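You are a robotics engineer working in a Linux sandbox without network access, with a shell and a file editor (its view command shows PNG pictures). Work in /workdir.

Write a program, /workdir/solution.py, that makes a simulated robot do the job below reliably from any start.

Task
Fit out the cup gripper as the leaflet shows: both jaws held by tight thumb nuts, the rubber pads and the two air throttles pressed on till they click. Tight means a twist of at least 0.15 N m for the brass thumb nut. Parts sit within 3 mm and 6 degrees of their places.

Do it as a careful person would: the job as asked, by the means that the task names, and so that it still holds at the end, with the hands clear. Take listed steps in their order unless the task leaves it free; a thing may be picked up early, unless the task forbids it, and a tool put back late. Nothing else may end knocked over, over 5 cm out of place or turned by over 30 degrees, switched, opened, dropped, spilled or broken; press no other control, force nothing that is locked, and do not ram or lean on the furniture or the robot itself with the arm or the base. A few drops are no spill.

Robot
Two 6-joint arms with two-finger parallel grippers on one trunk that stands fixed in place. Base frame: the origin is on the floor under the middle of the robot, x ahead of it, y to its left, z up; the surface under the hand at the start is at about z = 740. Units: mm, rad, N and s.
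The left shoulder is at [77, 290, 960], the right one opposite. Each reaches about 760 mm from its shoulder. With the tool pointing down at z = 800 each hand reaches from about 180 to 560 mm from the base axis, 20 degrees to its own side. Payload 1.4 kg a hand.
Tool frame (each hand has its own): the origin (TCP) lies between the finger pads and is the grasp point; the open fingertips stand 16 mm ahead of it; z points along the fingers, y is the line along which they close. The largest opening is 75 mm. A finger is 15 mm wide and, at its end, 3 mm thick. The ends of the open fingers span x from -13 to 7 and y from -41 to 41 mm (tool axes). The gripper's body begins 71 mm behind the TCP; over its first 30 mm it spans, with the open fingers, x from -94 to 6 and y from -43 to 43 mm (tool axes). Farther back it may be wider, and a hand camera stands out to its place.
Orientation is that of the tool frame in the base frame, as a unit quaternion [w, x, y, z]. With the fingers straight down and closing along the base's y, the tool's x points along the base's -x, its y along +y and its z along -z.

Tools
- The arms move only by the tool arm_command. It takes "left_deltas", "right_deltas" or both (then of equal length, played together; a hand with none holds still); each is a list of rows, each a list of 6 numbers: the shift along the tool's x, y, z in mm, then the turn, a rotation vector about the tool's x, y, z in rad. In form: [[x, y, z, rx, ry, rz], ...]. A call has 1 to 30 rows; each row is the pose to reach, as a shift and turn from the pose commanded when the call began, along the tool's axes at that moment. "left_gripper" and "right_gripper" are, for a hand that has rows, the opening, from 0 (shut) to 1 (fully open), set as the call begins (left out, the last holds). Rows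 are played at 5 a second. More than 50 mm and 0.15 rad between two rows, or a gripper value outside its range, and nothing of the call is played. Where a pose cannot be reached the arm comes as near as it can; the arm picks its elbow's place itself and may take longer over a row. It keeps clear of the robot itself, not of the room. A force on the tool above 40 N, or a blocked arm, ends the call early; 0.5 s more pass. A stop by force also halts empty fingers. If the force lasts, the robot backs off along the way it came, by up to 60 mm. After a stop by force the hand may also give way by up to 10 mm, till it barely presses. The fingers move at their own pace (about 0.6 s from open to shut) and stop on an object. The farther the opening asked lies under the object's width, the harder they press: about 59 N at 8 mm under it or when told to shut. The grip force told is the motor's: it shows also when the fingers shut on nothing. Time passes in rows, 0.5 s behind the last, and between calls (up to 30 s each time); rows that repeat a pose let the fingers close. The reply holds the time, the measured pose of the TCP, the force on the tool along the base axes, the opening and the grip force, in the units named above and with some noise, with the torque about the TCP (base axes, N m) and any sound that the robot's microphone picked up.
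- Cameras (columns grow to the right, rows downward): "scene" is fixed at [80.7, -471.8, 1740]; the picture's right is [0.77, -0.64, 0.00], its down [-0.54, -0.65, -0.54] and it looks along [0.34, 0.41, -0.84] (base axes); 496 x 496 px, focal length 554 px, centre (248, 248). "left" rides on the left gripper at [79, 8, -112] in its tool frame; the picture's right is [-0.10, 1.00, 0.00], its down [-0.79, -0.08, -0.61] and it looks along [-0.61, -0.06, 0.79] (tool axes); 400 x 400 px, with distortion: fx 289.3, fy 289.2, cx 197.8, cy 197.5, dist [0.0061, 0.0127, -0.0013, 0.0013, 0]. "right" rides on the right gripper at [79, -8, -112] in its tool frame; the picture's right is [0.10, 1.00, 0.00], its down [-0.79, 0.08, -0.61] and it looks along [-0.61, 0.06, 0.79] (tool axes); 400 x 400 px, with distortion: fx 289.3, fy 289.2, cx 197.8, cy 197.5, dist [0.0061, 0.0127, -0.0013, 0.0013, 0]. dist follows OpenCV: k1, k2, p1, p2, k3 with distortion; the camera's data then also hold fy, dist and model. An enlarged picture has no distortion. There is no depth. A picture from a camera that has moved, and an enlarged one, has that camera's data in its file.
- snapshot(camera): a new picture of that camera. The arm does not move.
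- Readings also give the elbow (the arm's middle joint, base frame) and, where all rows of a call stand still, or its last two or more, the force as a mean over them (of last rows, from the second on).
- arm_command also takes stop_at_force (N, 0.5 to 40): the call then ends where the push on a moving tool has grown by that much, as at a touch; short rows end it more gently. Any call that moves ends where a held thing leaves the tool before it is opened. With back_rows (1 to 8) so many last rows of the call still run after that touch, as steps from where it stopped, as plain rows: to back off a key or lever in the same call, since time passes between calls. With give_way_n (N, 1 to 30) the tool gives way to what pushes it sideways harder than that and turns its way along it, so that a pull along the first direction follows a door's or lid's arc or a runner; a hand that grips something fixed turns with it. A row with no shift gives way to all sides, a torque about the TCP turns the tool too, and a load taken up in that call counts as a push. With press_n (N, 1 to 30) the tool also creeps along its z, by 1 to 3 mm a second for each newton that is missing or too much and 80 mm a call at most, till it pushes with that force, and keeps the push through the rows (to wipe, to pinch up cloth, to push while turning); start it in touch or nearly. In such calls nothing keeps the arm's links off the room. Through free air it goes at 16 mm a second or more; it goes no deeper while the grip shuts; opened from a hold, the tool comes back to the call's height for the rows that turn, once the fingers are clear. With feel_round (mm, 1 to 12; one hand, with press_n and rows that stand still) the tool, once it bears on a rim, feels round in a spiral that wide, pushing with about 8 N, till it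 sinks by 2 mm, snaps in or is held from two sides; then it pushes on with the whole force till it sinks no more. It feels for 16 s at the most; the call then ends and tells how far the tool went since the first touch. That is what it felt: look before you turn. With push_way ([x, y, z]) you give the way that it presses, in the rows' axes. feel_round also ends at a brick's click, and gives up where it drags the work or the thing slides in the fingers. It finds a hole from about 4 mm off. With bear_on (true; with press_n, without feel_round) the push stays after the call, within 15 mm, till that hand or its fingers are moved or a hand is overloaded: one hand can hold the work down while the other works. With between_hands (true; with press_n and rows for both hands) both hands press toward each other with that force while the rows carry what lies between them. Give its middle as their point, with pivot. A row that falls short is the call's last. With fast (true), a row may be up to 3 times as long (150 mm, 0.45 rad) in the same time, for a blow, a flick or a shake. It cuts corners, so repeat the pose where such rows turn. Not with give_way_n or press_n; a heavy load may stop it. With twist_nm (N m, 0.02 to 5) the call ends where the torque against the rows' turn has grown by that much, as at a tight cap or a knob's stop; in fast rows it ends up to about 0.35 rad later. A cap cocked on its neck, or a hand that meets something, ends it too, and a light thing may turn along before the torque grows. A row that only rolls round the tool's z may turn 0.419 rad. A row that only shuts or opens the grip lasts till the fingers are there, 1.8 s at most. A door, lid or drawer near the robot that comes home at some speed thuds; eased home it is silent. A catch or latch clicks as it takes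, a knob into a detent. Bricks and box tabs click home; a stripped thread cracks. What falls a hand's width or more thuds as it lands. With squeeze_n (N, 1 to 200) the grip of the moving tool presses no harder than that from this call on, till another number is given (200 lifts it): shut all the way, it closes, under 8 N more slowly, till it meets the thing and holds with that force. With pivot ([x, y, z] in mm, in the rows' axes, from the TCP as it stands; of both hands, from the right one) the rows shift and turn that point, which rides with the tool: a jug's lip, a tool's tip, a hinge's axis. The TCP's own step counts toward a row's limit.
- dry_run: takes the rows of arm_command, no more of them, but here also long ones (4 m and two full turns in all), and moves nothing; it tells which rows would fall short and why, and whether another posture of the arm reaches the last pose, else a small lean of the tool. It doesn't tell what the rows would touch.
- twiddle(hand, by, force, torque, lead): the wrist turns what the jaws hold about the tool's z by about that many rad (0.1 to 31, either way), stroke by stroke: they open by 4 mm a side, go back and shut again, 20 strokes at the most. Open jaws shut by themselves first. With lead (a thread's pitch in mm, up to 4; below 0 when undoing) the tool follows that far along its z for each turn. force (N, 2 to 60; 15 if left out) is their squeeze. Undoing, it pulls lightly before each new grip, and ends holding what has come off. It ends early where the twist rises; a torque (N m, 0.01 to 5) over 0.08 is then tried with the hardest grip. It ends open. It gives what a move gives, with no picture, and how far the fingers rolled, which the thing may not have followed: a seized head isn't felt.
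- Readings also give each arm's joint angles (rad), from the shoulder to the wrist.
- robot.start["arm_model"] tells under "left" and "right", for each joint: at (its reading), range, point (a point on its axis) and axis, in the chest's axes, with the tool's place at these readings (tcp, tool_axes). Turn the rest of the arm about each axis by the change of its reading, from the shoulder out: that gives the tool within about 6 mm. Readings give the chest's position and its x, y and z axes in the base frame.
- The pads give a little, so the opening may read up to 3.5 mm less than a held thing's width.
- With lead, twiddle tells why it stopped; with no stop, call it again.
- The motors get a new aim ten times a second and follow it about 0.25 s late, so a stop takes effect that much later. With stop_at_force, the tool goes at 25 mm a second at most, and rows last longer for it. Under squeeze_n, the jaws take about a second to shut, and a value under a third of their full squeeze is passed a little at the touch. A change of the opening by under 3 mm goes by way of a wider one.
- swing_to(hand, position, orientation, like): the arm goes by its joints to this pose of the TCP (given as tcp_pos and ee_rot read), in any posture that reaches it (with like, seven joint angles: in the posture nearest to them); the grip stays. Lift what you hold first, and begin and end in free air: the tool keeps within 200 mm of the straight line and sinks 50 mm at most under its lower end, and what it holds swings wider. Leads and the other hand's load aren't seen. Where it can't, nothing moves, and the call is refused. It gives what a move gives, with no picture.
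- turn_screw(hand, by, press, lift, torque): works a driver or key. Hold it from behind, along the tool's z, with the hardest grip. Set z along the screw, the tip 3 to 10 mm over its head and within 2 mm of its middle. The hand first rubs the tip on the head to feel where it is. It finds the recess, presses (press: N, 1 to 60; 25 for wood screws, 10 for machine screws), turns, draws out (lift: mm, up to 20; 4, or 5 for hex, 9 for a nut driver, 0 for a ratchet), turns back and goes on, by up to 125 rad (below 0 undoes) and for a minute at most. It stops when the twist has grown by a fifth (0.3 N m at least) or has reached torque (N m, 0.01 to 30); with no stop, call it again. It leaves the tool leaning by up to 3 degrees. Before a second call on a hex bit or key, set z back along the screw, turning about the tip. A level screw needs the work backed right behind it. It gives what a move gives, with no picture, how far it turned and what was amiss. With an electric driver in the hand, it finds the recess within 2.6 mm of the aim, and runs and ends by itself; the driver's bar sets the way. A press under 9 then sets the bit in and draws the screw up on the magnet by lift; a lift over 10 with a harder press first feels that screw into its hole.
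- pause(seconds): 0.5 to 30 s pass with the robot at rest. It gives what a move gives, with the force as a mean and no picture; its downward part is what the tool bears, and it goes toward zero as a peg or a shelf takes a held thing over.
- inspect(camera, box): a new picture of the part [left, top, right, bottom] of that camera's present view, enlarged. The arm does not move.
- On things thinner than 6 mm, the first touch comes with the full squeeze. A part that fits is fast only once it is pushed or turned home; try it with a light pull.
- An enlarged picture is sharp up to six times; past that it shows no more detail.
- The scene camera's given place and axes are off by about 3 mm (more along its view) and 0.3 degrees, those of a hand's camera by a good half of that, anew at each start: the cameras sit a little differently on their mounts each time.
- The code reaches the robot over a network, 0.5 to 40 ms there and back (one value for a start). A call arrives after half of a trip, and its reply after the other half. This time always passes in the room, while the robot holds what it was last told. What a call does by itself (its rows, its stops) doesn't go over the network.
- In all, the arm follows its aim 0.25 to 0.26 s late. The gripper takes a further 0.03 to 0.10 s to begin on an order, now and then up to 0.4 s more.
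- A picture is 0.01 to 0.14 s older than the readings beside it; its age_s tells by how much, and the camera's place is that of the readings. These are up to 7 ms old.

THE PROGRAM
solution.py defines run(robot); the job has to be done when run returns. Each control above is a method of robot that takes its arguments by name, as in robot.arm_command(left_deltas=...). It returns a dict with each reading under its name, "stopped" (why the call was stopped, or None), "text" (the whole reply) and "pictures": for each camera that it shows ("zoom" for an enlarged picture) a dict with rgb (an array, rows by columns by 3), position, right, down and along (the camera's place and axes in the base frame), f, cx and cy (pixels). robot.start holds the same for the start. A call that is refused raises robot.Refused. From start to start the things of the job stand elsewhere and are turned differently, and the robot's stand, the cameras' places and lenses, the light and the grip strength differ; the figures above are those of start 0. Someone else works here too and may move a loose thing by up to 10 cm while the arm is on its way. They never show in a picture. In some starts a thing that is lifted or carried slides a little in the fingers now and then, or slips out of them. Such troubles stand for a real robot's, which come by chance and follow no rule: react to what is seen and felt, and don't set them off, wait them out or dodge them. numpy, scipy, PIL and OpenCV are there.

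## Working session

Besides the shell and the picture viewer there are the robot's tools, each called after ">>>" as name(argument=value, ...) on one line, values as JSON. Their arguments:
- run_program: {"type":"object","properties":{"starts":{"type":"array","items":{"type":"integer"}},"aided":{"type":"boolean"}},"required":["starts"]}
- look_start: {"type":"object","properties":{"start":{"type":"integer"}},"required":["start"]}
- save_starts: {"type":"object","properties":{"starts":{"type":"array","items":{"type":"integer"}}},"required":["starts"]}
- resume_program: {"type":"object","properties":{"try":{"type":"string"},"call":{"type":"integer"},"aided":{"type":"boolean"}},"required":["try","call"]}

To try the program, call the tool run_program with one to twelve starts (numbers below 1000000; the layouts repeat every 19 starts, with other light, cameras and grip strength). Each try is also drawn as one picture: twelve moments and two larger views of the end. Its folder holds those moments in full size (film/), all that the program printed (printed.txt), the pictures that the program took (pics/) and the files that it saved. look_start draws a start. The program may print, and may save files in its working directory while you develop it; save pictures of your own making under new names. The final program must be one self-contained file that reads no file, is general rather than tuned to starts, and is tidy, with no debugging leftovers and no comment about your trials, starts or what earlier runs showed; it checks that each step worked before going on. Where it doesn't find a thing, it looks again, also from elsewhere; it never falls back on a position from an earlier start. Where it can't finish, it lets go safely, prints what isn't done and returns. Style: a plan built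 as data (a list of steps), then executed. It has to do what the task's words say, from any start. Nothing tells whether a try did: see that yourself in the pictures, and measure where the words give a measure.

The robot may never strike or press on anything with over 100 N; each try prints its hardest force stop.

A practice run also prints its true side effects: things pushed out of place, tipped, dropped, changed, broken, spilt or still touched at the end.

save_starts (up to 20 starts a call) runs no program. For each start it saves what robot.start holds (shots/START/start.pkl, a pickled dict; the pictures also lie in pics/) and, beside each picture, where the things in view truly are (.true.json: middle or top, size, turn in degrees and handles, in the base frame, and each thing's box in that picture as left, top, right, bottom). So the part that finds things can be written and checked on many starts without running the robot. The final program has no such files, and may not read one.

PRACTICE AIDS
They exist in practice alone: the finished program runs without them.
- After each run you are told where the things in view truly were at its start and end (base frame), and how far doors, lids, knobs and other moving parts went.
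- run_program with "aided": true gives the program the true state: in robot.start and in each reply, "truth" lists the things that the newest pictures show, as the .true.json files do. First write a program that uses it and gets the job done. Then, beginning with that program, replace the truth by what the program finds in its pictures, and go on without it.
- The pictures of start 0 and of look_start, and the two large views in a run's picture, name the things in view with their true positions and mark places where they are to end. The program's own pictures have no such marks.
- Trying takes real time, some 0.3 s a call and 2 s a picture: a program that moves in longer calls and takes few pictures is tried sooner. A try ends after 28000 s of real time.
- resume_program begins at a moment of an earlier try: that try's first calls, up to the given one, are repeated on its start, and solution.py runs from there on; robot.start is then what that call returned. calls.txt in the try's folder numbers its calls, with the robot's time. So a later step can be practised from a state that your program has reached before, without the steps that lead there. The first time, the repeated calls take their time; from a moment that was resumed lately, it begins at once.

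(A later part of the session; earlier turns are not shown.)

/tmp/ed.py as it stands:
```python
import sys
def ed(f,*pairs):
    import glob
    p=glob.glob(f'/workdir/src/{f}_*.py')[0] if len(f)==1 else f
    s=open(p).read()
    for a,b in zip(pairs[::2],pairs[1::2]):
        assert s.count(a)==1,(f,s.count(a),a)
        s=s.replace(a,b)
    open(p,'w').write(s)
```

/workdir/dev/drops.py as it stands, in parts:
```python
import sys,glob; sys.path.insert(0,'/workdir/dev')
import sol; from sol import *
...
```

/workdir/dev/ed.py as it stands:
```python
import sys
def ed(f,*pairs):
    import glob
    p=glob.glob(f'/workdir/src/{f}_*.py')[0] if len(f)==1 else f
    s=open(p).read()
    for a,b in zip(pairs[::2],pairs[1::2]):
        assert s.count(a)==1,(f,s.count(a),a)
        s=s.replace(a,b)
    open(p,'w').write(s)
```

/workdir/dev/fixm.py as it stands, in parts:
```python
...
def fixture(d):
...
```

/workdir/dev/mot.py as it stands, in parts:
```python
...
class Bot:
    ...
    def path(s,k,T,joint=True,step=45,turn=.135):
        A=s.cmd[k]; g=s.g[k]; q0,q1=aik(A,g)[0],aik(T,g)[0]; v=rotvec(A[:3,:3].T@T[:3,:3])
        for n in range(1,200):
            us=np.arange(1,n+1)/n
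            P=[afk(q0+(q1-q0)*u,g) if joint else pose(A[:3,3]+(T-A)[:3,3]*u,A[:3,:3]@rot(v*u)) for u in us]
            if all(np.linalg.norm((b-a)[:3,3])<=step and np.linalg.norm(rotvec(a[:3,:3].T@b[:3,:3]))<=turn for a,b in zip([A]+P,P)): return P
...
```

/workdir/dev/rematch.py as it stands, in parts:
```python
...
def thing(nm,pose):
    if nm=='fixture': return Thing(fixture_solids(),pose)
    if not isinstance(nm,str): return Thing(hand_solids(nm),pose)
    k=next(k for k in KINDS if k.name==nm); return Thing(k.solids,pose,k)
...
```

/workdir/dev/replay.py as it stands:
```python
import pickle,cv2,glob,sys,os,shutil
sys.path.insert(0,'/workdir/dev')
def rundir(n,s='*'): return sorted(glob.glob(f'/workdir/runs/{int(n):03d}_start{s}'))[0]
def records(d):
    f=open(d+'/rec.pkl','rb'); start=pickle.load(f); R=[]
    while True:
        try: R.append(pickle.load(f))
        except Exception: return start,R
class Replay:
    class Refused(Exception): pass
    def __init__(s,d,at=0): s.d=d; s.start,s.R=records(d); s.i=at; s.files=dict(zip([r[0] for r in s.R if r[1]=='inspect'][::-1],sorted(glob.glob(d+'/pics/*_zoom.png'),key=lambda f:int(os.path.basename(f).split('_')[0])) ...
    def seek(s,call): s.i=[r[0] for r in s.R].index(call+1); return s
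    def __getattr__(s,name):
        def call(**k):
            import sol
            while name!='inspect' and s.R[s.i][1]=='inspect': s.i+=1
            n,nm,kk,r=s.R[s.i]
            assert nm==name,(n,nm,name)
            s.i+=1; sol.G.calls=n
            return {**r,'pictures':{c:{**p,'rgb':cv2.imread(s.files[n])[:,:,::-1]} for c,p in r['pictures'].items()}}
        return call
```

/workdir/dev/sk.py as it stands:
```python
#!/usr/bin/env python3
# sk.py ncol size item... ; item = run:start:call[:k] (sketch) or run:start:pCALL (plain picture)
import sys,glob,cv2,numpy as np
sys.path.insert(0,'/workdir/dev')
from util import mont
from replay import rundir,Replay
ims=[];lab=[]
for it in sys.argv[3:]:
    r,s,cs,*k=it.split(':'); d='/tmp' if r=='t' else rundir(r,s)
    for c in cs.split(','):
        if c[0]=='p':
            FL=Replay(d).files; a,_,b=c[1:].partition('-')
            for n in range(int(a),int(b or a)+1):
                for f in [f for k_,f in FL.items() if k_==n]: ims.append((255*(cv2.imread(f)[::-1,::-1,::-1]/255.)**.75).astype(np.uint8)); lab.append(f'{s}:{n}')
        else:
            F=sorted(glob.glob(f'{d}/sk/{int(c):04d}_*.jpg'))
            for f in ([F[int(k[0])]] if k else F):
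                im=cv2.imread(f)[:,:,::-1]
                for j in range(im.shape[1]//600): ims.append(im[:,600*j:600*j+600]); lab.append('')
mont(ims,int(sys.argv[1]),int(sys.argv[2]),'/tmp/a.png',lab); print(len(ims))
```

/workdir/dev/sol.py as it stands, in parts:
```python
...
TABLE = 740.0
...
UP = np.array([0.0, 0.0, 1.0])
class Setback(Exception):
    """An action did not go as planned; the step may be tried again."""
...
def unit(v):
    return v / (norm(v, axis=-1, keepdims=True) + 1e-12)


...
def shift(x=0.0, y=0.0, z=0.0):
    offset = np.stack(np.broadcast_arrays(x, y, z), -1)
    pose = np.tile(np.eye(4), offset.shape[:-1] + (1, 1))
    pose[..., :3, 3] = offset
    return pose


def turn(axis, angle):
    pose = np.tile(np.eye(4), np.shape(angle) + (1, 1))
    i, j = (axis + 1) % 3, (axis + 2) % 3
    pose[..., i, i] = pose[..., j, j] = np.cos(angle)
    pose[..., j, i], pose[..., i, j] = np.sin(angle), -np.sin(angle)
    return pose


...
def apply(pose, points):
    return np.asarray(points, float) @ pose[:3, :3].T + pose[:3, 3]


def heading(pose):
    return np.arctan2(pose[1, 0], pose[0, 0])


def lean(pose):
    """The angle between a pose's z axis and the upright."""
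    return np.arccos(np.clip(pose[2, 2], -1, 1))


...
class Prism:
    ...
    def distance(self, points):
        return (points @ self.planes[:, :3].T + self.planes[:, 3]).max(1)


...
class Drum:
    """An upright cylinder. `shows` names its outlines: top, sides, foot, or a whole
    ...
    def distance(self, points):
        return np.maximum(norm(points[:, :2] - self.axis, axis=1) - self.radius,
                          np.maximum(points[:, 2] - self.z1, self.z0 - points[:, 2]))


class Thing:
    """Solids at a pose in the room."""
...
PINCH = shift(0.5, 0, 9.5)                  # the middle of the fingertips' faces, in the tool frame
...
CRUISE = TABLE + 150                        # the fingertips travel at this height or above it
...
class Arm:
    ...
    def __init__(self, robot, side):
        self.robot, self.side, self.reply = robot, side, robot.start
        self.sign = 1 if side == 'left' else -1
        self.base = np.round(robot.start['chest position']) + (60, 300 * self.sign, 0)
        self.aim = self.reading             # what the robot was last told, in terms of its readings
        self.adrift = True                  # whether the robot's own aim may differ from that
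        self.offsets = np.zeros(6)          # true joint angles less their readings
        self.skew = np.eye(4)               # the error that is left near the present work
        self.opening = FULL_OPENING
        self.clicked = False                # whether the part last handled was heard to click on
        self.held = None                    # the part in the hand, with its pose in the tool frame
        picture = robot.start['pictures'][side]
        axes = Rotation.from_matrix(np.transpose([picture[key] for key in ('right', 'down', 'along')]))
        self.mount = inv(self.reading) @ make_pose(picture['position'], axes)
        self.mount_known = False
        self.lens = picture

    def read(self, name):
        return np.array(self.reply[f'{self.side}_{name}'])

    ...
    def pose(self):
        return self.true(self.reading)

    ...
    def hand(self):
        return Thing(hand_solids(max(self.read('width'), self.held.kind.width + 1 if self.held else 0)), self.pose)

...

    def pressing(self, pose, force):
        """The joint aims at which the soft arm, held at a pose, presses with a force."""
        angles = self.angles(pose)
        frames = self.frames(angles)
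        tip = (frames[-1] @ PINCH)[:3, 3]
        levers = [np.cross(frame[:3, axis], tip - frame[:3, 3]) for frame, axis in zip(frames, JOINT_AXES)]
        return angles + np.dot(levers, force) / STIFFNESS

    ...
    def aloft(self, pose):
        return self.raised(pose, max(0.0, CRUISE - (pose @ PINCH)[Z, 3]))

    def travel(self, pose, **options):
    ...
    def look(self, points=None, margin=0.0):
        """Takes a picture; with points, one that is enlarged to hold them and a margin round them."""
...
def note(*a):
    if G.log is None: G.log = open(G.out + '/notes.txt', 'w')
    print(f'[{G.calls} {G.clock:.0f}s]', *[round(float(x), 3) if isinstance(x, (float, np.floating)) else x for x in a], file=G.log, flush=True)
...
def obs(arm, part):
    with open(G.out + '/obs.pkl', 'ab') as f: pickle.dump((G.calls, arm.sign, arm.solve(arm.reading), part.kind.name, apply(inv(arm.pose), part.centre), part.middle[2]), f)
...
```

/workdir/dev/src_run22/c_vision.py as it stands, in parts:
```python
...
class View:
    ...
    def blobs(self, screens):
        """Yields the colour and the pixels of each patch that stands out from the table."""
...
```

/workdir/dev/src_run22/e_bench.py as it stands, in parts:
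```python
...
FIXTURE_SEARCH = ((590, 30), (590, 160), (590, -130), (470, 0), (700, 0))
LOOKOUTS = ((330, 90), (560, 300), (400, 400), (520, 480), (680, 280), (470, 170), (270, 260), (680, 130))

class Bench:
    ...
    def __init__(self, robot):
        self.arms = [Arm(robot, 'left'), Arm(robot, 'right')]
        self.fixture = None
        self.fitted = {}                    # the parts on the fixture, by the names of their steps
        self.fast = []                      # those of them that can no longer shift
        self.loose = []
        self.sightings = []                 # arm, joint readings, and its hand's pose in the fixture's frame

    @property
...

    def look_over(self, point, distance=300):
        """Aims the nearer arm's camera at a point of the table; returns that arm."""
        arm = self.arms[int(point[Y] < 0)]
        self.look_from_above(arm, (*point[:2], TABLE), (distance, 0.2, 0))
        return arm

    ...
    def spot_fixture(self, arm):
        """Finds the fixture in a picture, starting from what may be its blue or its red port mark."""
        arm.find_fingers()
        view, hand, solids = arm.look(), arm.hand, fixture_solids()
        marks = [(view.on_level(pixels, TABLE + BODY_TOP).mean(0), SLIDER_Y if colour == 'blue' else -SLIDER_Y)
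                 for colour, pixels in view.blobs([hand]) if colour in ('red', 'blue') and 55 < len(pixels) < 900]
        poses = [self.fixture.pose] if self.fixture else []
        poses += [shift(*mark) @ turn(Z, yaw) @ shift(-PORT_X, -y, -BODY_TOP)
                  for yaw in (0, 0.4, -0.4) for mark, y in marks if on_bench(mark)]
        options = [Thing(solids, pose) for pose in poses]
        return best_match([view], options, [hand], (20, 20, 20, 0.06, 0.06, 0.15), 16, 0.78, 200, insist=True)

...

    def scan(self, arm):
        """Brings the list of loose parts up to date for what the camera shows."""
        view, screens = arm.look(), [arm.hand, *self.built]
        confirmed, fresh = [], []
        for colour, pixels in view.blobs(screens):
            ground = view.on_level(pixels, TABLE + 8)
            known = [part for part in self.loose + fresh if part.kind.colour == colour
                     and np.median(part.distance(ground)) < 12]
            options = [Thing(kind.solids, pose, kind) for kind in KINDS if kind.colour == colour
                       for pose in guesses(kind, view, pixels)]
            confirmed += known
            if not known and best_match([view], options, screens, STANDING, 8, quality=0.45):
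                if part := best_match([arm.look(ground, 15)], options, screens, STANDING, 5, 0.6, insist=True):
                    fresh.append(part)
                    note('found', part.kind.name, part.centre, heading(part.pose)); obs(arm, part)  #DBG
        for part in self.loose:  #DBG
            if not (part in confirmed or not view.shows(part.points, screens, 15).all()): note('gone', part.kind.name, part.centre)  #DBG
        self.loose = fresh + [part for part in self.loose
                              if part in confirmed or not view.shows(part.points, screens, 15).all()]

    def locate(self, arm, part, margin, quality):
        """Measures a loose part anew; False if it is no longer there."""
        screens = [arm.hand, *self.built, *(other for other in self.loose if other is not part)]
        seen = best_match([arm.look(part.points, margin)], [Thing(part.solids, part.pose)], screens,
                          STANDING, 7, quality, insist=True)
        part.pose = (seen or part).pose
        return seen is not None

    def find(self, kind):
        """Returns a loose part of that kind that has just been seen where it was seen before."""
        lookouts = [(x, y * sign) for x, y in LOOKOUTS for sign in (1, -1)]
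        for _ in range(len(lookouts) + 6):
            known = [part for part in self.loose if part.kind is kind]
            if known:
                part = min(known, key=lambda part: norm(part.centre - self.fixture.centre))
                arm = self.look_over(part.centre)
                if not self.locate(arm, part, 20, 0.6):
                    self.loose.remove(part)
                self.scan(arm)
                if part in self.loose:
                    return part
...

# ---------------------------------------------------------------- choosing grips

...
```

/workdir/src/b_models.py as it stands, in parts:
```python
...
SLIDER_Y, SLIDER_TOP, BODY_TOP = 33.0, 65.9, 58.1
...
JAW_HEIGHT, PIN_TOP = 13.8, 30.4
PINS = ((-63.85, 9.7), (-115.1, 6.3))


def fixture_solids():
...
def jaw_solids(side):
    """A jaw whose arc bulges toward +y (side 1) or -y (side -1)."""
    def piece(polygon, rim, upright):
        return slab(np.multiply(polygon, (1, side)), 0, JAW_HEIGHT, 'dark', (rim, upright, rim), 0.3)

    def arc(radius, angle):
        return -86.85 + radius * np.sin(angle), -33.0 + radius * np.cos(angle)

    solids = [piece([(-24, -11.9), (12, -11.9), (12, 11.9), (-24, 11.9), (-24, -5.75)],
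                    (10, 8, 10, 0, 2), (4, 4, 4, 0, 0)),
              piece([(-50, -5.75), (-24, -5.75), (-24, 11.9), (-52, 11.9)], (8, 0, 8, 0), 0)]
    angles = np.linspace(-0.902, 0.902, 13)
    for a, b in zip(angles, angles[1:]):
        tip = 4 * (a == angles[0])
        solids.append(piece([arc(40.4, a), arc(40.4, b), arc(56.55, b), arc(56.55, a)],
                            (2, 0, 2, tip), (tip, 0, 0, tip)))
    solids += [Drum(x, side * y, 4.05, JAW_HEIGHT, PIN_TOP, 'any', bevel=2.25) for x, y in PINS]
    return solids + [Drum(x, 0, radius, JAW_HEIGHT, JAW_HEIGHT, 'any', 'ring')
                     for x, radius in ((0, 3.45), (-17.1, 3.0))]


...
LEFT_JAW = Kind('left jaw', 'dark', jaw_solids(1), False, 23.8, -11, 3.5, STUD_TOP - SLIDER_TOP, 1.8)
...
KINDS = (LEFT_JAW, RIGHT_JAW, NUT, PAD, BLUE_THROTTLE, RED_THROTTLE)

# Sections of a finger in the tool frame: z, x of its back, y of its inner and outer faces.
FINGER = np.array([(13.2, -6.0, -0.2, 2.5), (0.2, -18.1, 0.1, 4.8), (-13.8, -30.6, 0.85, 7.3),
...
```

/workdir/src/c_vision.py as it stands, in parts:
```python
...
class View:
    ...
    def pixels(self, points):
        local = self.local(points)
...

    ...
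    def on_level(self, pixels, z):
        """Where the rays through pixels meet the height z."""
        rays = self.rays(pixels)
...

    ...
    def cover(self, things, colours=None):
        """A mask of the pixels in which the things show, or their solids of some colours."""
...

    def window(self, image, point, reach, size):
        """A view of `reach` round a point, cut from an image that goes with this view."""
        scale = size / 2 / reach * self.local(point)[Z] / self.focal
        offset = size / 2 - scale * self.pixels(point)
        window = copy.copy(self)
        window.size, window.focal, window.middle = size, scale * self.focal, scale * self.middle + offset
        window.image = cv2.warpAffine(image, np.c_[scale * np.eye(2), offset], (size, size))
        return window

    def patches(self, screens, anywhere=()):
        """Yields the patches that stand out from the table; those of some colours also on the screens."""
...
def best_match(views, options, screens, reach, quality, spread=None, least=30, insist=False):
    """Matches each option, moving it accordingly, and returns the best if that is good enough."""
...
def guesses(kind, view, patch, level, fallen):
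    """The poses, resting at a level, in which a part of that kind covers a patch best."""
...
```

```bash
cd /workdir && grep -h DROP runs/023_*/notes.txt | sed -E 's/ +/ /g; s/^\[[0-9]+ [0-9]+s\] DROP //' | sort | cut -c1-140; for s in 22 27 37; do echo == $s; grep -E "SETBACK|leg" runs/022_start$s/notes.txt | cut -c1-220 | head -8; done
```

```text
blue throttle 12 13 [-184. -215. 42.] -> [-185. -210. 17.] [ 380. -144. 757.] tilt 0 dist 5
blue throttle 14 18 [-177. -122. 124.] -> [-170. -122. 17.] [ 387. -101. 757.] tilt 0 dist 7
blue throttle 16 17 [ 77. 32. 109.] -> [61. 24. 67.] [623. -29. 807.] tilt 90 dist 18
blue throttle 16 17 [-153. -71. 43.] -> [-167. -32. 9.] [411. -9. 749.] tilt 90 dist 42
blue throttle 18 20 [ 78. 31. 137.] -> [72. 21. 85.] [638. -1. 825.] tilt 18 dist 13
blue throttle 4 16 [ 122. -362. 144.] -> [ 109. -380. 17.] [ 683. -341. 757.] tilt 0 dist 22
blue throttle 5 21 [ 84. -393. 141.] -> [ 69. -409. 17.] [ 648. -266. 757.] tilt 0 dist 23
blue throttle 6 20 [ 61. -322. 140.] -> [ 45. -336. 17.] [ 623. -298. 757.] tilt 0 dist 22
left jaw 18 21 [-50. 27. 152.] -> [-62. -54. 72.] [502. 83. 812.] tilt 86 dist 82
left jaw 4 19 [-187. -61. 143.] -> [-286. -91. 15.] [ 282. -119. 755.] tilt 0 dist 104
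left jaw 5 20 [-164. -143. 145.] -> [-176. -141. 15.] [ 402. -118. 755.] tilt 0 dist 13
left jaw 5 20 [-175. -156. 145.] -> [-162. -135. 15.] [ 394. -180. 755.] tilt 0 dist 24
left jaw 7 12 [-105. -35. 153.] -> [-218. -4. 16.] [349. 62. 756.] tilt 173 dist 118
left jaw 8 14 [-220. -52. 155.] -> [-239. -48. 15.] [318. -27. 755.] tilt 0 dist 19
left jaw 9 17 [-95. -84. 146.] -> [-142. -155. 16.] [ 425. -124. 756.] tilt 90 dist 85
red throttle 11 14 [ 69. -50. 150.] -> [ -15. -154. 9.] [ 556. -118. 749.] tilt 90 dist 133
red throttle 12 13 [-142. -134. 44.] -> [-148. -148. 17.] [420. -14. 757.] tilt 0 dist 15
red throttle 4 11 [ 121. -211. 139.] -> [ 115. -229. 17.] [ 684. -190. 757.] tilt 0 dist 19
red throttle 5 18 [ -22. -382. 150.] -> [ -8. -376. 17.] [ 549. -355. 757.] tilt 0 dist 15
red throttle 6 11 [ 115. -146. 153.] -> [ 109. -135. 17.] [675. -72. 757.] tilt 0 dist 13
red throttle 7 15 [ 61. -214. 152.] -> [ 156. -168. 9.] [ 735. -144. 749.] tilt 90 dist 106
red throttle 9 11 [ 76. -32. 135.] -> [ 52. -11. 69.] [613. -64. 809.] tilt 81 dist 31
red throttle 9 11 [ 76. -34. 134.] -> [ 72. -42. 81.] [640. -63. 821.] tilt 0 dist 9
right jaw 10 14 [-233. -25. 126.] -> [-284. -12. 15.] [282. 13. 755.] tilt 0 dist 53
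right jaw 3 10 [ 3. 118. 114.] -> [ -9. 110. 15.] [568. 133. 755.] tilt 0 dist 15
right jaw 4 25 [-229. 49. 141.] -> [-224. 60. 15.] [340. 17. 755.] tilt 0 dist 12
right jaw 5 11 [-93. 77. 144.] -> [-122. 119. 26.] [435. 140. 766.] tilt 21 dist 51
right jaw 5 20 [-206. 53. 149.] -> [-186. 11. 14.] [382. 77. 754.] tilt 90 dist 46
right jaw 7 15 [-157. 113. 152.] -> [-149. 87. 29.] [416. 62. 769.] tilt 19 dist 27
rubber pad 0 12 [-129. 240. 30.] -> [-144. 236. 12.] [433. 259. 752.] tilt 0 dist 15
rubber pad 0 12 [-77. 279. 30.] -> [-91. 274. 12.] [486. 297. 752.] tilt 0 dist 14
rubber pad 0 13 [ 18. 319. 30.] -> [ 28. 300. 12.] [582. 337. 752.] tilt 0 dist 22
rubber pad 0 13 [-59. 312. 33.] -> [-51. 297. 12.] [501. 331. 752.] tilt 0 dist 17
rubber pad 1 13 [-108. 296. 42.] -> [-100. 282. 12.] [452. 314. 752.] tilt 0 dist 17
rubber pad 1 13 [-151. 105. 42.] -> [-172. 118. 10.] [393. 92. 750.] tilt 90 dist 24
rubber pad 1 13 [-79. 215. 42.] -> [-90. 232. 12.] [480. 184. 752.] tilt 0 dist 20
rubber pad 10 14 [-49. 43. 145.] -> [-51. 25. 20.] [510. 163. 760.] tilt 0 dist 18
rubber pad 11 19 [-100. 132. 150.] -> [-96. 184. 10.] [461. 205. 750.] tilt 90 dist 52
rubber pad 13 14 [-90. 41. 134.] -> [-121. 38. 10.] [442. -9. 750.] tilt 90 dist 31
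rubber pad 13 19 [-11. 115. 144.] -> [-12. 99. 12.] [550. 135. 752.] tilt 0 dist 15
rubber pad 14 16 [-37. -34. 147.] -> [-36. -12. 20.] [525. -62. 760.] tilt 0 dist 22
rubber pad 2 13 [-85. 254. 68.] -> [-82. 252. 12.] [475. 273. 752.] tilt 0 dist 4
rubber pad 2 13 [138. 205. 74.] -> [134. 195. 12.] [697. 175. 752.] tilt 0 dist 10
rubber pad 2 14 [-125. 281. 66.] -> [-125. 274. 12.] [437. 249. 752.] tilt 0 dist 7
rubber pad 2 14 [-42. 383. 68.] -> [-60. 400. 12.] [516. 351. 752.] tilt 0 dist 25
rubber pad 2 14 [112. 242. 73.] -> [116. 219. 12.] [673. 259. 752.] tilt 0 dist 24
rubber pad 3 10 [ -8. 135. 109.] -> [-18. 141. 12.] [551. 205. 752.] tilt 0 dist 12
rubber pad 4 11 [-57. 229. 135.] -> [-50. 214. 12.] [503. 351. 752.] tilt 0 dist 17
rubber pad 4 12 [-189. 252. 124.] -> [-181. 237. 12.] [371. 369. 752.] tilt 0 dist 17
rubber pad 4 15 [ 62. 307. 137.] -> [ 63. 355. 12.] [620. 376. 752.] tilt 180 dist 48
rubber pad 5 10 [ 19. 136. 144.] -> [ 20. 125. 10.] [589. 189. 750.] tilt 90 dist 10
rubber pad 5 12 [-116. 96. 150.] -> [-132. 95. 12.] [445. 118. 752.] tilt 0 dist 16
rubber pad 5 12 [-75. 249. 144.] -> [-83. 245. 12.] [487. 310. 752.] tilt 0 dist 9
rubber pad 5 15 [ 90. 264. 140.] -> [ 76. 253. 12.] [653. 277. 752.] tilt 0 dist 17
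rubber pad 5 16 [ -2. 315. 148.] -> [-25. 305. 10.] [537. 282. 750.] tilt 90 dist 24
rubber pad 6 14 [-58. 160. 150.] -> [-53. 146. 12.] [504. 180. 752.] tilt 0 dist 14
rubber pad 6 18 [-135. 191. 149.] -> [-124. 172. 12.] [435. 203. 752.] tilt 0 dist 22
rubber pad 7 12 [-54. 90. 149.] -> [-65. 105. 10.] [504. 170. 750.] tilt 88 dist 19
rubber pad 9 14 [-26. 69. 150.] -> [-28. 47. 20.] [532. 81. 760.] tilt 0 dist 22
rubber pad 9 14 [-76. 178. 149.] -> [-72. 173. 12.] [485. 194. 752.] tilt 0 dist 7
thumb nut 10 12 [ 23. 30. 138.] -> [ 99. -199. 10.] [ 669. -220. 750.] tilt 90 dist 242
thumb nut 12 18 [-18. -49. 145.] -> [-22. -67. 15.] [543. 72. 755.] tilt 0 dist 18
thumb nut 13 16 [ 25. -44. 145.] -> [ 56. -274. 7.] [ 626. -237. 747.] tilt 180 dist 232
thumb nut 14 20 [ 10. -27. 143.] -> [-11. -1. 66.] [567. 22. 806.] tilt 9 dist 32
thumb nut 15 16 [-189. -128. 32.] -> [-185. -139. 10.] [ 386. -110. 750.] tilt 90 dist 12
thumb nut 16 18 [ 24. -35. 144.] -> [ 156. -320. 7.] [ 733. -278. 747.] tilt 0 dist 315
thumb nut 16 21 [ 5. -65. 143.] -> [ -30. -335. 7.] [ 519. -385. 747.] tilt 0 dist 273
thumb nut 2 18 [ -35. -308. 64.] -> [ -54. -310. 7.] [ 525. -287. 747.] tilt 0 dist 19
thumb nut 3 16 [ -72. -346. 102.] -> [ -82. -357. 7.] [ 491. -324. 747.] tilt 0 dist 15
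thumb nut 4 19 [-270. -226. 132.] -> [-278. -234. 7.] [ 294. -106. 747.] tilt 0 dist 11
thumb nut 5 18 [-173. -251. 141.] -> [-167. -248. 7.] [ 390. -227. 747.] tilt 0 dist 7
thumb nut 6 21 [-139. -253. 142.] -> [-129. -235. 7.] [ 423. -281. 747.] tilt 0 dist 21
thumb nut 8 17 [ 11. -207. 143.] -> [ 20. -199. 7.] [ 577. -178. 747.] tilt 0 dist 12
thumb nut 9 13 [-11. -93. 143.] -> [ -45. -168. 7.] [ 521. -104. 747.] tilt 0 dist 83
thumb nut 9 14 [ 14. -36. 139.] -> [-45. 39. 18.] [523. 103. 758.] tilt 90 dist 95
== 22
[56 55s] leg left jaw [284.97 187.52  18.02  10.02] right tilt 0.1 from [ 443.34 -170.66  738.06] 3.045 to [ 284.17 -109.61  740.  ] -1.571 False
[58 59s] leg left jaw [284.97 187.52  18.02  10.02] right tilt 0.1 from [ 443.34 -170.66  738.06] 3.045 to [ 284.17 -109.61  740.  ] -1.571 False
[70 81s] leg left jaw [  5.   186.54] left tilt 0.703 from [ 284.72 -109.78  740.71] -1.574 to [633.79  43.5  805.9 ] -0.016 True
[95 117s] leg right jaw [238.13 397.33 116.34 122.92] left tilt 0.4 from [565.66 143.66 737.65] -2.697 to [329.18  59.61 740.  ] 1.571 False
[95 117s] SETBACK no hand gets at the right jaw [('carry_out', 1440), ('seat_jaw', 1238), ('bring', 1196), ('fetch', 1096), ('plan_leg', 1009)]
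[107 135s] leg right jaw [237.95 394.81 117.75 132.35] left tilt 0.4 from [564.38 141.69 736.99] -2.702 to [329.18  59.61 740.  ] 1.571 False
[107 135s] SETBACK no hand gets at the right jaw [('carry_out', 1440), ('seat_jaw', 1238), ('bring', 1196), ('fetch', 1096), ('plan_leg', 1009)]
[119 152s] leg right jaw [238.3  394.88 117.75 132.2 ] left tilt 0.4 from [564.46 141.24 737.4 ] -2.704 to [329.18  59.61 740.  ] 1.571 False
== 27
[55 53s] leg left jaw [130.1    8.21 136.03   8.94] right tilt 0.83 from [ 466.54 -102.17  737.03] 0.495 to [603.06  56.61 805.9 ] 0.005 True
[80 90s] leg right jaw [  6.26 154.66] left tilt 0.703 from [638.81 154.1  737.07] 0.121 to [603.4   -9.39 805.9 ] 0.005 True
[88 101s] SETBACK stopped in row 8 (left hand): the held thing left the tool; the commanded pose is now the measured one [('carry_out', 1440), ('seat_jaw', 1238), ('bring', 1198), ('travel', 732), ('move', 718), ('play',
[108 125s] leg right jaw [117.12 156.13] left tilt 0.83 from [646.81 186.72 737.15] 0.515 to [603.4   -9.39 805.9 ] 0.005 True
[108 125s] SETBACK no hand gets at the right jaw [('carry_out', 1440), ('seat_jaw', 1238), ('bring', 1196), ('fetch', 1096), ('plan_leg', 1009)]
[120 143s] leg right jaw [117.42 155.58] left tilt 0.915 from [646.73 186.01 737.43] 0.515 to [603.4   -9.39 805.9 ] 0.005 True
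[120 143s] SETBACK no hand gets at the right jaw [('carry_out', 1440), ('seat_jaw', 1238), ('bring', 1196), ('fetch', 1096), ('plan_leg', 1009)]
[132 159s] leg right jaw [116.85 155.31] left tilt 0.915 from [646.19 185.67 736.9 ] 0.513 to [603.4   -9.39 805.9 ] 0.005 True
== 37
[60 52s] leg left jaw [128.67 163.36 136.47   8.19] right tilt 0.1 from [ 408.71 -206.71  737.92] -2.042 to [284.17 -59.61 740.  ] -1.571 False
[63 61s] leg left jaw [128.67 163.36 136.47   8.19] right tilt 0.1 from [ 408.71 -206.71  737.92] -2.042 to [284.17 -59.61 740.  ] -1.571 False
[72 78s] SETBACK stopped in row 9 (right hand): the held thing left the tool; the commanded pose is now the measured one [('carry_out', 1440), ('seat_jaw', 1238), ('bring', 1196), ('fetch', 1105), ('set_down', 1084), ('t
[153 185s] SETBACK no left jaw was found [('carry_out', 1440), ('seat_jaw', 1238), ('bring', 1196), ('fetch', 1095), ('find', 912)]
[223 279s] SETBACK no left jaw was found [('carry_out', 1440), ('seat_jaw', 1238), ('bring', 1196), ('fetch', 1095), ('find', 912)]
[296 373s] SETBACK no left jaw was found [('carry_out', 1440), ('seat_jaw', 1238), ('bring', 1196), ('fetch', 1095), ('find', 912)]
[366 466s] SETBACK no left jaw was found [('carry_out', 1440), ('seat_jaw', 1238), ('bring', 1196), ('fetch', 1095), ('find', 912)]
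[442 562s] SETBACK no left jaw was found [('carry_out', 1440), ('seat_jaw', 1238), ('bring', 1196), ('fetch', 1095), ('find', 912)]
```

View /workdir/runs/022_start22/film.png

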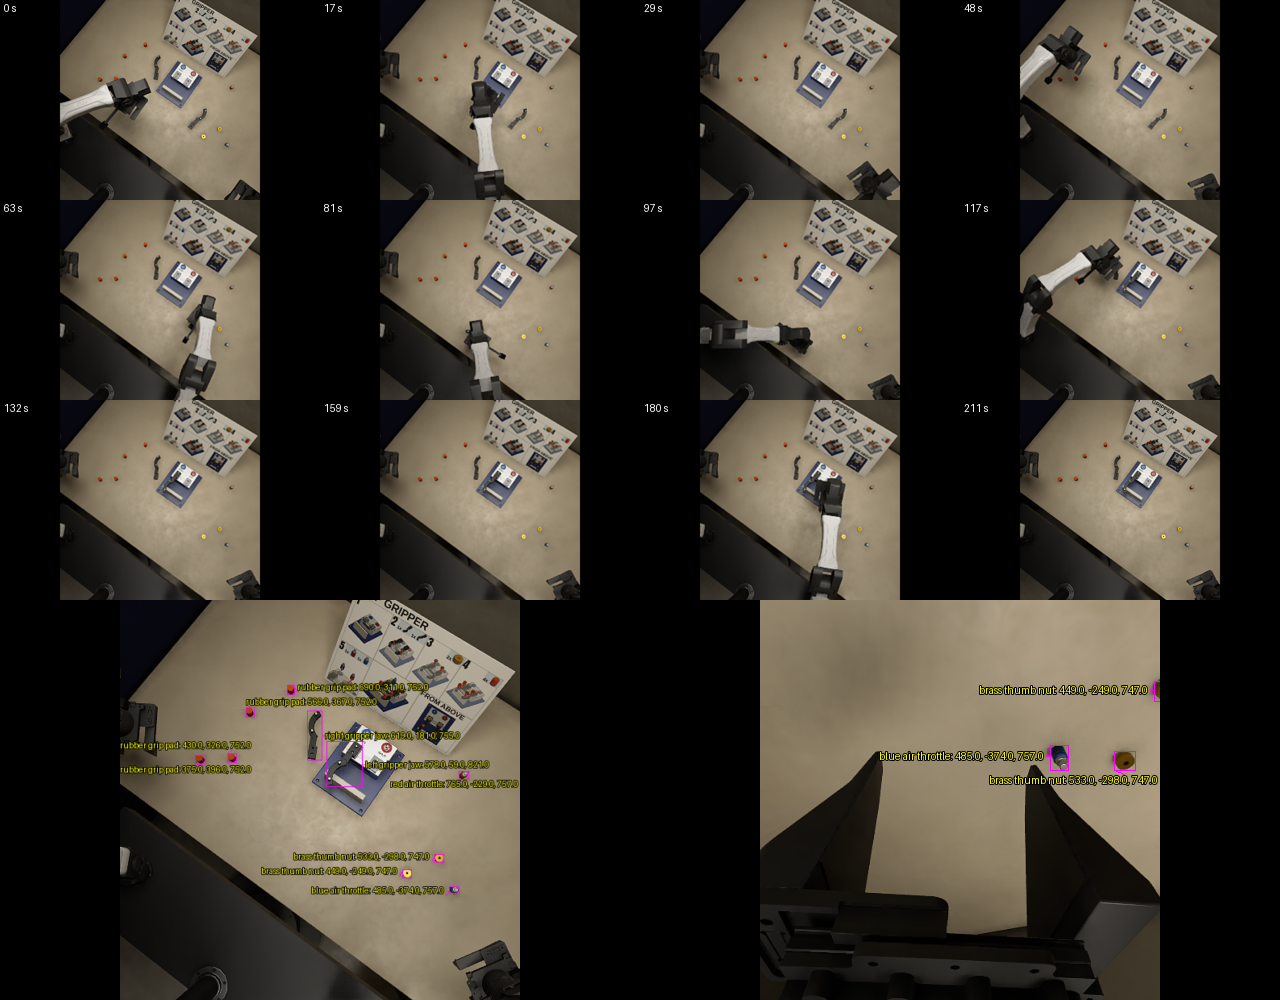

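```bash
cd /workdir && grep -n "begin blue" runs/022_start26/notes.txt; awk '/begin blue/,/begin red/' runs/022_start26/notes.txt | sed -E 's/ +/ /g; s/\[ /[/g' | grep -vE "search|found|pick" | cut -c1-190 | head -60
```

```text
428:[567 859s] CHECKPOINT begin blue throttle
450:[602 916s] CHECKPOINT begin blue throttle
[567 859s] CHECKPOINT begin blue throttle
[573 866s] leg blue throttle [286.61 14.23 295.52 16.53] right tilt 0.915 from [735.23 -285.49 739.64] -0.015 to [654.79 18.17 802. ] 0.899 True
[578 876s] gripped 16.8 58.1
[580 877s] held 0.291 0.678 [0.29 0.29 0.44 2.49 7.64 -0.15]
[583 881s] bearings 0.62 505 [2.56 0.59 1.79] [3.89 -7.62 1.87]
[583 881s] held 0.658 0.706 [0.16 -0.2 -0.06 -7.75 12.52 0.43]
[583 881s] sight [-2.24 0.15 25.52 -0.23 25.56 -5.69] F [0.4 0.9 0.4]
[586 886s] bearings 0.66 551 [-0.96 -0.62 -0.06] [1.65 0.4 0.49]
[586 886s] held 0.583 0.658 [1.96 0.19 0.1 1.04 17.48 0.03]
[586 886s] sight [1.91 -1.62 11.81 0.51 23.43 -1.26] F [0.1 0. -0.3]
[589 890s] bearings 0.67 597 [-0.79 0.71 0.55] [-1.75 -1.36 0.58]
[589 890s] held 0.684 0.697 [-0.01 -0. -0. -0.01 0.26 0. ]
[589 890s] sight [-0.55 -0.88 12.42 3.28 6.93 0.56] F [7. 2.3 -1.1]
[590 895s] lower 3.0 3.5 [0.23 -1.22 -0.88 0.25 2.52 -3.1 ] F [1.1 1.2 2.8]
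[592 895s] bearings 0.49 614 [-0.08 -2.42 -1.61] [1.34 1.27 -4.84]
[592 895s] held 0.0 0.0 [-0. 0. 0. -0. -0. 0.]
[592 895s] SETBACK the blue throttle does not sit in the fingers as it was taken [('carry_out', 1440), ('press_on', 1255), ('bring', 1201), ('slip_on', 1169), ('sight', 1134), ('check_grip',
[597 905s] held 0.305 0.453 [-2.04 -0.24 0.06 1.38 -50.86 0.28]
[598 909s] set down [428.31 151.44 740.44 0. -0.01 0.87] [-0.8 0. 1.8]
[602 916s] CHECKPOINT begin blue throttle
[606 923s] bearings 0.88 1089 [-0.14 0.54 0.84] [-1.09 -0.41 -0.73]
[606 923s] on seat None
[609 926s] leg blue throttle [7.3 13.72] left tilt 0.788 from [425.61 149.33 740.89] 0.351 to [654.79 18.17 802. ] -0.497 True
[614 935s] gripped 16.4 57.9
[616 936s] held 0.504 0.513 [0.06 -0. 0.17 0. 0.03 -0. ]
[619 941s] bearings 0.82 548 [1.2 1.48 1.6 ] [-0.89 -4.25 5.73]
[619 941s] held 0.73 0.748 [0.06 -0.04 -0.09 1.82 16.28 -0.16]
[619 941s] sight [-0.97 -4.06 26.57 1.36 20.97 -0.09] F [-4.3 2.1 1.1]
[622 945s] bearings 0.79 513 [-0.45 -1.08 0.12] [-0.6 1.13 -4.6 ]
[622 945s] held 0.643 0.696 [0.49 -0.19 -0.06 -7.42 -16.27 -0.48]
[622 945s] sight [-2.05 0.32 11.04 -5.23 -9.1 2.78] F [-1.4 1.8 -0.9]
[625 950s] bearings 0.8 531 [-0.15 -0.08 -0. ] [1.25 -0.27 2.1 ]
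[625 950s] held 0.704 0.661 [0. -0. 0. 0. -0.05 0. ]
[625 950s] sight [-2.31 -0.16 14.16 2.25 5.87 -2.77] F [0.3 0. -0.5]
[626 954s] lower 3.0 3.5 [-1.35 -0.09 -0.03 1.49 5.66 -1. ] F [-3.1 1.7 0.6]
[628 954s] bearings 0.77 496 [-0.67 0.46 -1.2 ] [1.77 2.91 -1.12]
[628 954s] held 0.704 0.704 [-0.01 -0. 0. -0.05 0. 0. ]
[628 954s] sight [-0.51 -0.17 1.17 1.28 2.26 0.12] F [-3.1 1.7 0.6]
[629 957s] HEARD snap
[629 957s] lower 0 6.5 [-0.66 -0.19 -1.07 -2.88 -2.69 2.51] F [-3. 1.1 5. ]
[630 959s] lower 0 0.0 [1.2 -1.64 1.29 -2.61 -7.99 -0.6 ] F [-6.4 3.5 -1.8]
[634 962s] bearings 0.8 512 [0.44 -1.45 1.94] [-4.4 -3.16 -2.15]
[634 962s] seated [-0.21 -0.11 0.17 -4.4 13.46 -0.03]
[634 962s] CHECKPOINT begin red throttle
```

```bash
cd /workdir && python3 dev/sk.py 3 400 22:26:p588-592 22:26:p628
```

```text
5
```

View /tmp/a.png

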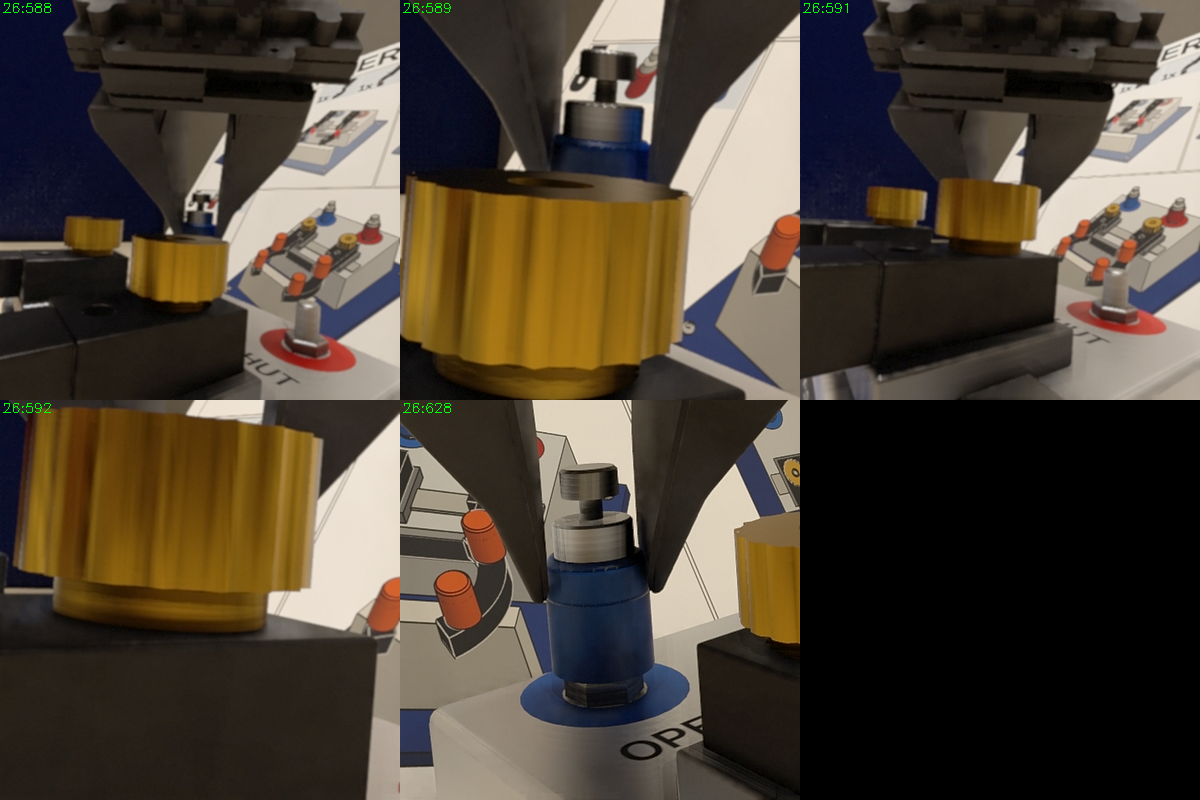

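```bash
cd /workdir/dev && cat > /tmp/e1.py <<'EOF'
import sys; sys.path.insert(0,'/workdir/dev')
from ed import ed
ed('b', '''    return solids + [Drum(x, 0, radius, JAW_HEIGHT, JAW_HEIGHT, 'any', 'ring')
                     for x, radius in ((0, 3.45), (-17.1, 3.0))]
''', '''    return solids + [Drum(x, 0, radius, z, z, 'any', shows) for x, radius in ((0, 3.45), (-17.1, 3.0))
                     for z, shows in ((JAW_HEIGHT, 'ring'), (0, 'bore'))]
''',
'''PINS = ((-63.85, 9.7), (-115.1, 6.3))
''', '''PINS = ((-63.85, 9.7), (-115.1, 6.3))
ARC_X, ARC_Y = -86.85, -33.0
''',
'''        return -86.85 + radius * np.sin(angle), -33.0 + radius * np.cos(angle)''',
'''        return ARC_X + radius * np.sin(angle), ARC_Y + radius * np.cos(angle)''',
'''# Sections of a finger in''', '''
def handles(kind):
    """Wherever the fingers can close on a part: a frame whose y lies across it, and the width there."""
    flat = turn(X, np.pi / 2)
    if kind.round:
        height = max(solid.z1 for solid in kind.solids)
        across = shift(z=kind.grip_z + 5) @ turn(Z, np.arange(0, 2 * np.pi, np.pi / 18))
        along = shift(z=height / 2) @ turn(X, [0, np.pi]) @ flat
        return [(frame, kind.width) for frame in across] + [(frame, height) for frame in along]
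    side = 1 if kind is LEFT_JAW else -1
    bars = [(shift(kind.grip_x), kind.width), (shift(-37, 3.1 * side), 17.6)]
    bars += [(shift(ARC_X, ARC_Y * side) @ turn(Z, -angle * side) @ shift(y=48.5 * side), 16.1)
             for angle in (-0.06, -0.7, -0.4, 0.3, 0.6)]
    bars = [(frame @ shift(z=JAW_HEIGHT / 2), width) for frame, width in bars]
    bars += [(frame @ flat, JAW_HEIGHT) for frame, _ in bars[:3]]
    return [(frame @ turn(Z, flip), width) for frame, width in bars for flip in (0, np.pi)]


# Sections of a finger in''')

ed('d', '''        self.held = None                    # the part in the hand, with its pose in the tool frame
''', '''        self.held = None                    # the part in the hand, with its pose in the tool frame
        self.span = 0.0                     # how wide that part is between the fingers
''',
'self.held.kind.width + 1 if self.held else 0', 'self.span + 1 if self.held else 0',
'''    def pressing(self, pose, force):''', '''    def backed(self, pose, height):
        """A pose drawn off what is between the fingers: upward, or along them where one is over the other."""
        bank = pose[Z, Y]
        way = height * unit(UP - bank * pose[:3, Y] - 2 * abs(bank) * pose[:3, Z])
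        return self.raised(shift(*way[:2]) @ pose, way[Z])

    def pressing(self, pose, force):''',
'''        return self.raised(pose, max(0.0, CRUISE - (pose @ PINCH)[Z, 3]))
''', '''        level = (pose @ PINCH)[Z, 3]
        if self.held:
            level = min(level, apply(pose, self.held.points)[:, Z].min() + 20)
        return self.raised(pose, max(0.0, CRUISE - level))
''')

s = open('/workdir/src/e_bench.py').read()
a, b = s.index('    def scan(self, arm):'), s.index('# ---------------------------------------------------------------- choosing grips')
s = s[:a] + '''    def scan(self, arm):
        """Brings the list of loose parts up to date for what the camera shows."""
        view, screens = arm.look(), [arm.hand, *self.built]
        gone = {part for part in self.loose if view.shows(part.points, screens, 15).all()}
        for patch in view.patches(screens, [kind.colour for kind, _ in self.tumbled]):
            for part in self.loose:
                if part.kind.colour == patch.colour:
                    inside = view.covered(patch.pixels, part, 10)
                    patch = patch._replace(pixels=patch.pixels[~inside])
                    gone -= {part} if inside.sum() > 30 else set()
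            if part := self.recognise(arm, view, patch):
                gone |= {other for other in self.loose
                         if other.kind is part.kind and norm(other.centre - part.centre) < 0.8 * part.radius}
                self.loose.append(part)
                note('found', part.kind.name, part.centre, heading(part.pose), 'lean', lean(part.pose)); obs(arm, part)  #DBG
        for part in gone: note('gone', part.kind.name, part.centre)  #DBG
        self.loose = [part for part in self.loose if part not in gone]

    def recognise(self, arm, view, patch):
        """The part that shows as a patch, if there is one."""
        screens = [arm.hand, *self.built]
        fallen = any(kind.colour == patch.colour for kind, _ in self.tumbled)
        options = [option for kind in KINDS if kind.colour == patch.colour and len(patch.pixels)
                   for level in self.levels(view, patch) for option in guesses(kind, view, patch, level, fallen)]
        part = best_match([view], options, screens, 8, 0.45)
        return part and contest([arm.look(part.points, 15)], options, screens, 0.6)

    def levels(self, view, patch):
        """The heights on which what shows as a patch may be resting."""
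        raised = self.fixture.distance(view.on_level(patch.pixels, TABLE + SLIDER_TOP)).min() < 15
        return [TABLE] + [TABLE + BODY_TOP] * bool(raised and self.tumbled)

    def locate(self, arm, part, margin, quality):
        """Measures a loose part anew; False if it is no longer there."""
        screens = [arm.hand, *self.built, *(other for other in self.loose if other is not part)]
        seen = best_match([arm.look(part.points, margin)], [Thing(part.solids, part.pose)], screens, 7, quality,
                          insist=True)
        part.pose = (seen or part).pose
        return seen is not None

    def find(self, kind):
        """Returns a loose part of that kind that has just been seen where it was seen before."""
        lookouts = [((x, y * sign), 400) for x, y in LOOKOUTS for sign in (1, -1)]
        for point in [point for other, point in self.tumbled if other is kind][-1:]:
            lookouts.sort(key=lambda lookout: norm(point[:2] - lookout[0]))
            lookouts[:0] = [(point, 350)]
            lookouts[3:3] = [(apply(self.fixture.pose, (x, y, 0)), 300, yaw) for x, y, yaw in FIXTURE_LOOKOUTS]
        for _ in range(len(lookouts) + 6):
            known = [part for part in self.loose if part.kind is kind]
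            if known:
                part = min(known, key=lambda part: norm(part.centre - self.fixture.centre))
                arm = self.look_over(part.centre)
                if not self.locate(arm, part, 20, 0.6):
                    self.loose.remove(part)
                    self.tumbled.append((kind, part.centre))
                self.scan(arm)
                if part in self.loose:
                    return part
            elif lookouts:
                self.scan(self.look_over(*lookouts.pop(0)))
        self.tumbled.append((kind, self.fixture.centre))
        raise Setback(f'no {kind.name} was found')


''' + s[b:]
open('/workdir/src/e_bench.py','w').write(s)
ed('e', '''        self.loose = []
''', '''        self.loose = []
        self.tumbled = []                   # the kinds of parts that may have fallen over, and about where
''',
'''    def look_over(self, point, distance=300):''', '''    def look_over(self, point, distance=300, yaw=0.0):''',
'(distance, 0.2, 0))', '(distance, 0.2, yaw))',
'''LOOKOUTS = ((330''', '''FIXTURE_LOOKOUTS = ((-30, 60, -0.6), (-30, -60, 0.6), (90, 110, 0.0), (90, -110, 0.0))
LOOKOUTS = ((330''',
'''                 for colour, pixels in view.blobs([hand]) if''', '''                 for colour, pixels, _ in view.patches([hand]) if''',
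'best_match([view], options, [hand], (20, 20, 20, 0.06, 0.06, 0.15), 16, 0.78, 200, insist=True)',
'best_match([view], options, [hand], 16, 0.78, (20, 20, 20, 0.06, 0.06, 0.15), 200, insist=True)')

ed('c', '''    def window(self, image''', '''    def covered(self, pixels, thing, margin):
        """Which pixels show a thing or lie within a margin round it."""
        gaps = cv2.distanceTransform(1 - self.cover([thing]), cv2.DIST_L2, 3)
        return gaps[pixels[:, Y], pixels[:, X]] < margin * self.focal / norm(thing.centre - self.eye)

    def window(self, image''')
EOF
python3 /tmp/e1.py; diff <(sed -n '/def blobs/,/^def on_bench/p' src_run22/c_vision.py) /dev/null | head -30; sed -n '/^def best_match/,$p' src_run22/c_vision.py
```

```text
1,23d0
<     def blobs(self, screens):
<         """Yields the colour and the pixels of each patch that stands out from the table."""
<         coarse = np.mgrid[2:self.size:4, 2:self.size:4].T
<         ground = self.on_level(coarse, TABLE)
<         free = self.shows(ground.reshape(-1, 3), screens, 0).reshape(coarse.shape[:2])
<         level = np.log(self.image + 12)
<         table = level[2::4, 2::4][free & on_bench(ground)]
<         if not len(table):
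<             return
<         free = cv2.resize(cv2.erode(free.astype(np.uint8), np.ones((3, 3))), (self.size, self.size)) > 0
<         red, green, blue = np.moveaxis(level - np.median(table, 0), -1, 0)
<         warm, yellow = red - green, green - blue
<         masks = {'orange': (warm > 0.5) & (yellow > 0.25), 'red': (warm > 0.4) & (yellow < 0.25),
<                  'brass': (warm < 0.5) & (yellow > 0.35) & (yellow > 1.6 * warm), 'blue': yellow + warm < -0.55,
<                  'dark': (green < -0.9) & (np.abs(warm) < 0.25) & (np.abs(yellow) < 0.25)}
<         for colour, mask in masks.items():
<             mask = cv2.morphologyEx((mask & free).astype(np.uint8), cv2.MORPH_OPEN, np.ones((2, 2)))
<             count, labels = cv2.connectedComponents(cv2.dilate(mask, np.ones((5, 5))))
<             for label in range(1, count):
<                 yield colour, np.argwhere((labels == label) & (mask > 0))[:, ::-1] - 0.5
< 
< 
< def on_bench(points):
def best_match(views, options, screens, spread, reach, quality=0.55, least=30, insist=False):
    """Matches each option, moving it accordingly, and returns the best if that is good enough."""
    best = None
    for option in options:
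        found = (search if insist else match)(views, [option], screens, spread, reach)
        option.pose = found.motion @ option.pose
        if found.quality > quality and found.count >= least and found.surprise < 5:
            best, quality = option, found.quality
        if insist and quality > 0.82:
            break
    return best


STANDING = (5, 5, 3, 0.015, 0.015, 0.1)     # how far a part on the table may be from where it seems to be


def guesses(kind, view, pixels):
    """Yields the poses in which a part of that kind could have made a patch."""
    middle = Thing(kind.solids, np.eye(4)).middle
    ground = view.on_level(pixels, TABLE + (middle[Z] if kind is PAD else 8))
    centre = ground.mean(0)
    area = on_bench(centre) * len(pixels) * (view.local(centre)[Z] / view.focal) ** 2
    if kind.round and 70 < area < 1200:
        yield shift(centre[X], centre[Y], TABLE)
    if not kind.round and 1200 < area < 9000:
        way = np.linalg.svd(ground - centre, full_matrices=False)[2][0]
        low, high = np.percentile((ground - centre) @ way, (0.5, 99.5))
        ends = [(low + high) / 2] if high - low > 132 else [low + 73, high - 73]
        yaw = np.arctan2(way[Y], way[X]) + 0.1 * np.sign(middle[Y])       # the arc skews the patch's long axis
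        for along, flip in itertools.product(ends, (0, np.pi)):
            if 80 < high - low < 185:
                x, y, _ = centre + along * way
                yield shift(x, y, TABLE) @ turn(Z, yaw + flip) @ shift(*-middle[:2])
```

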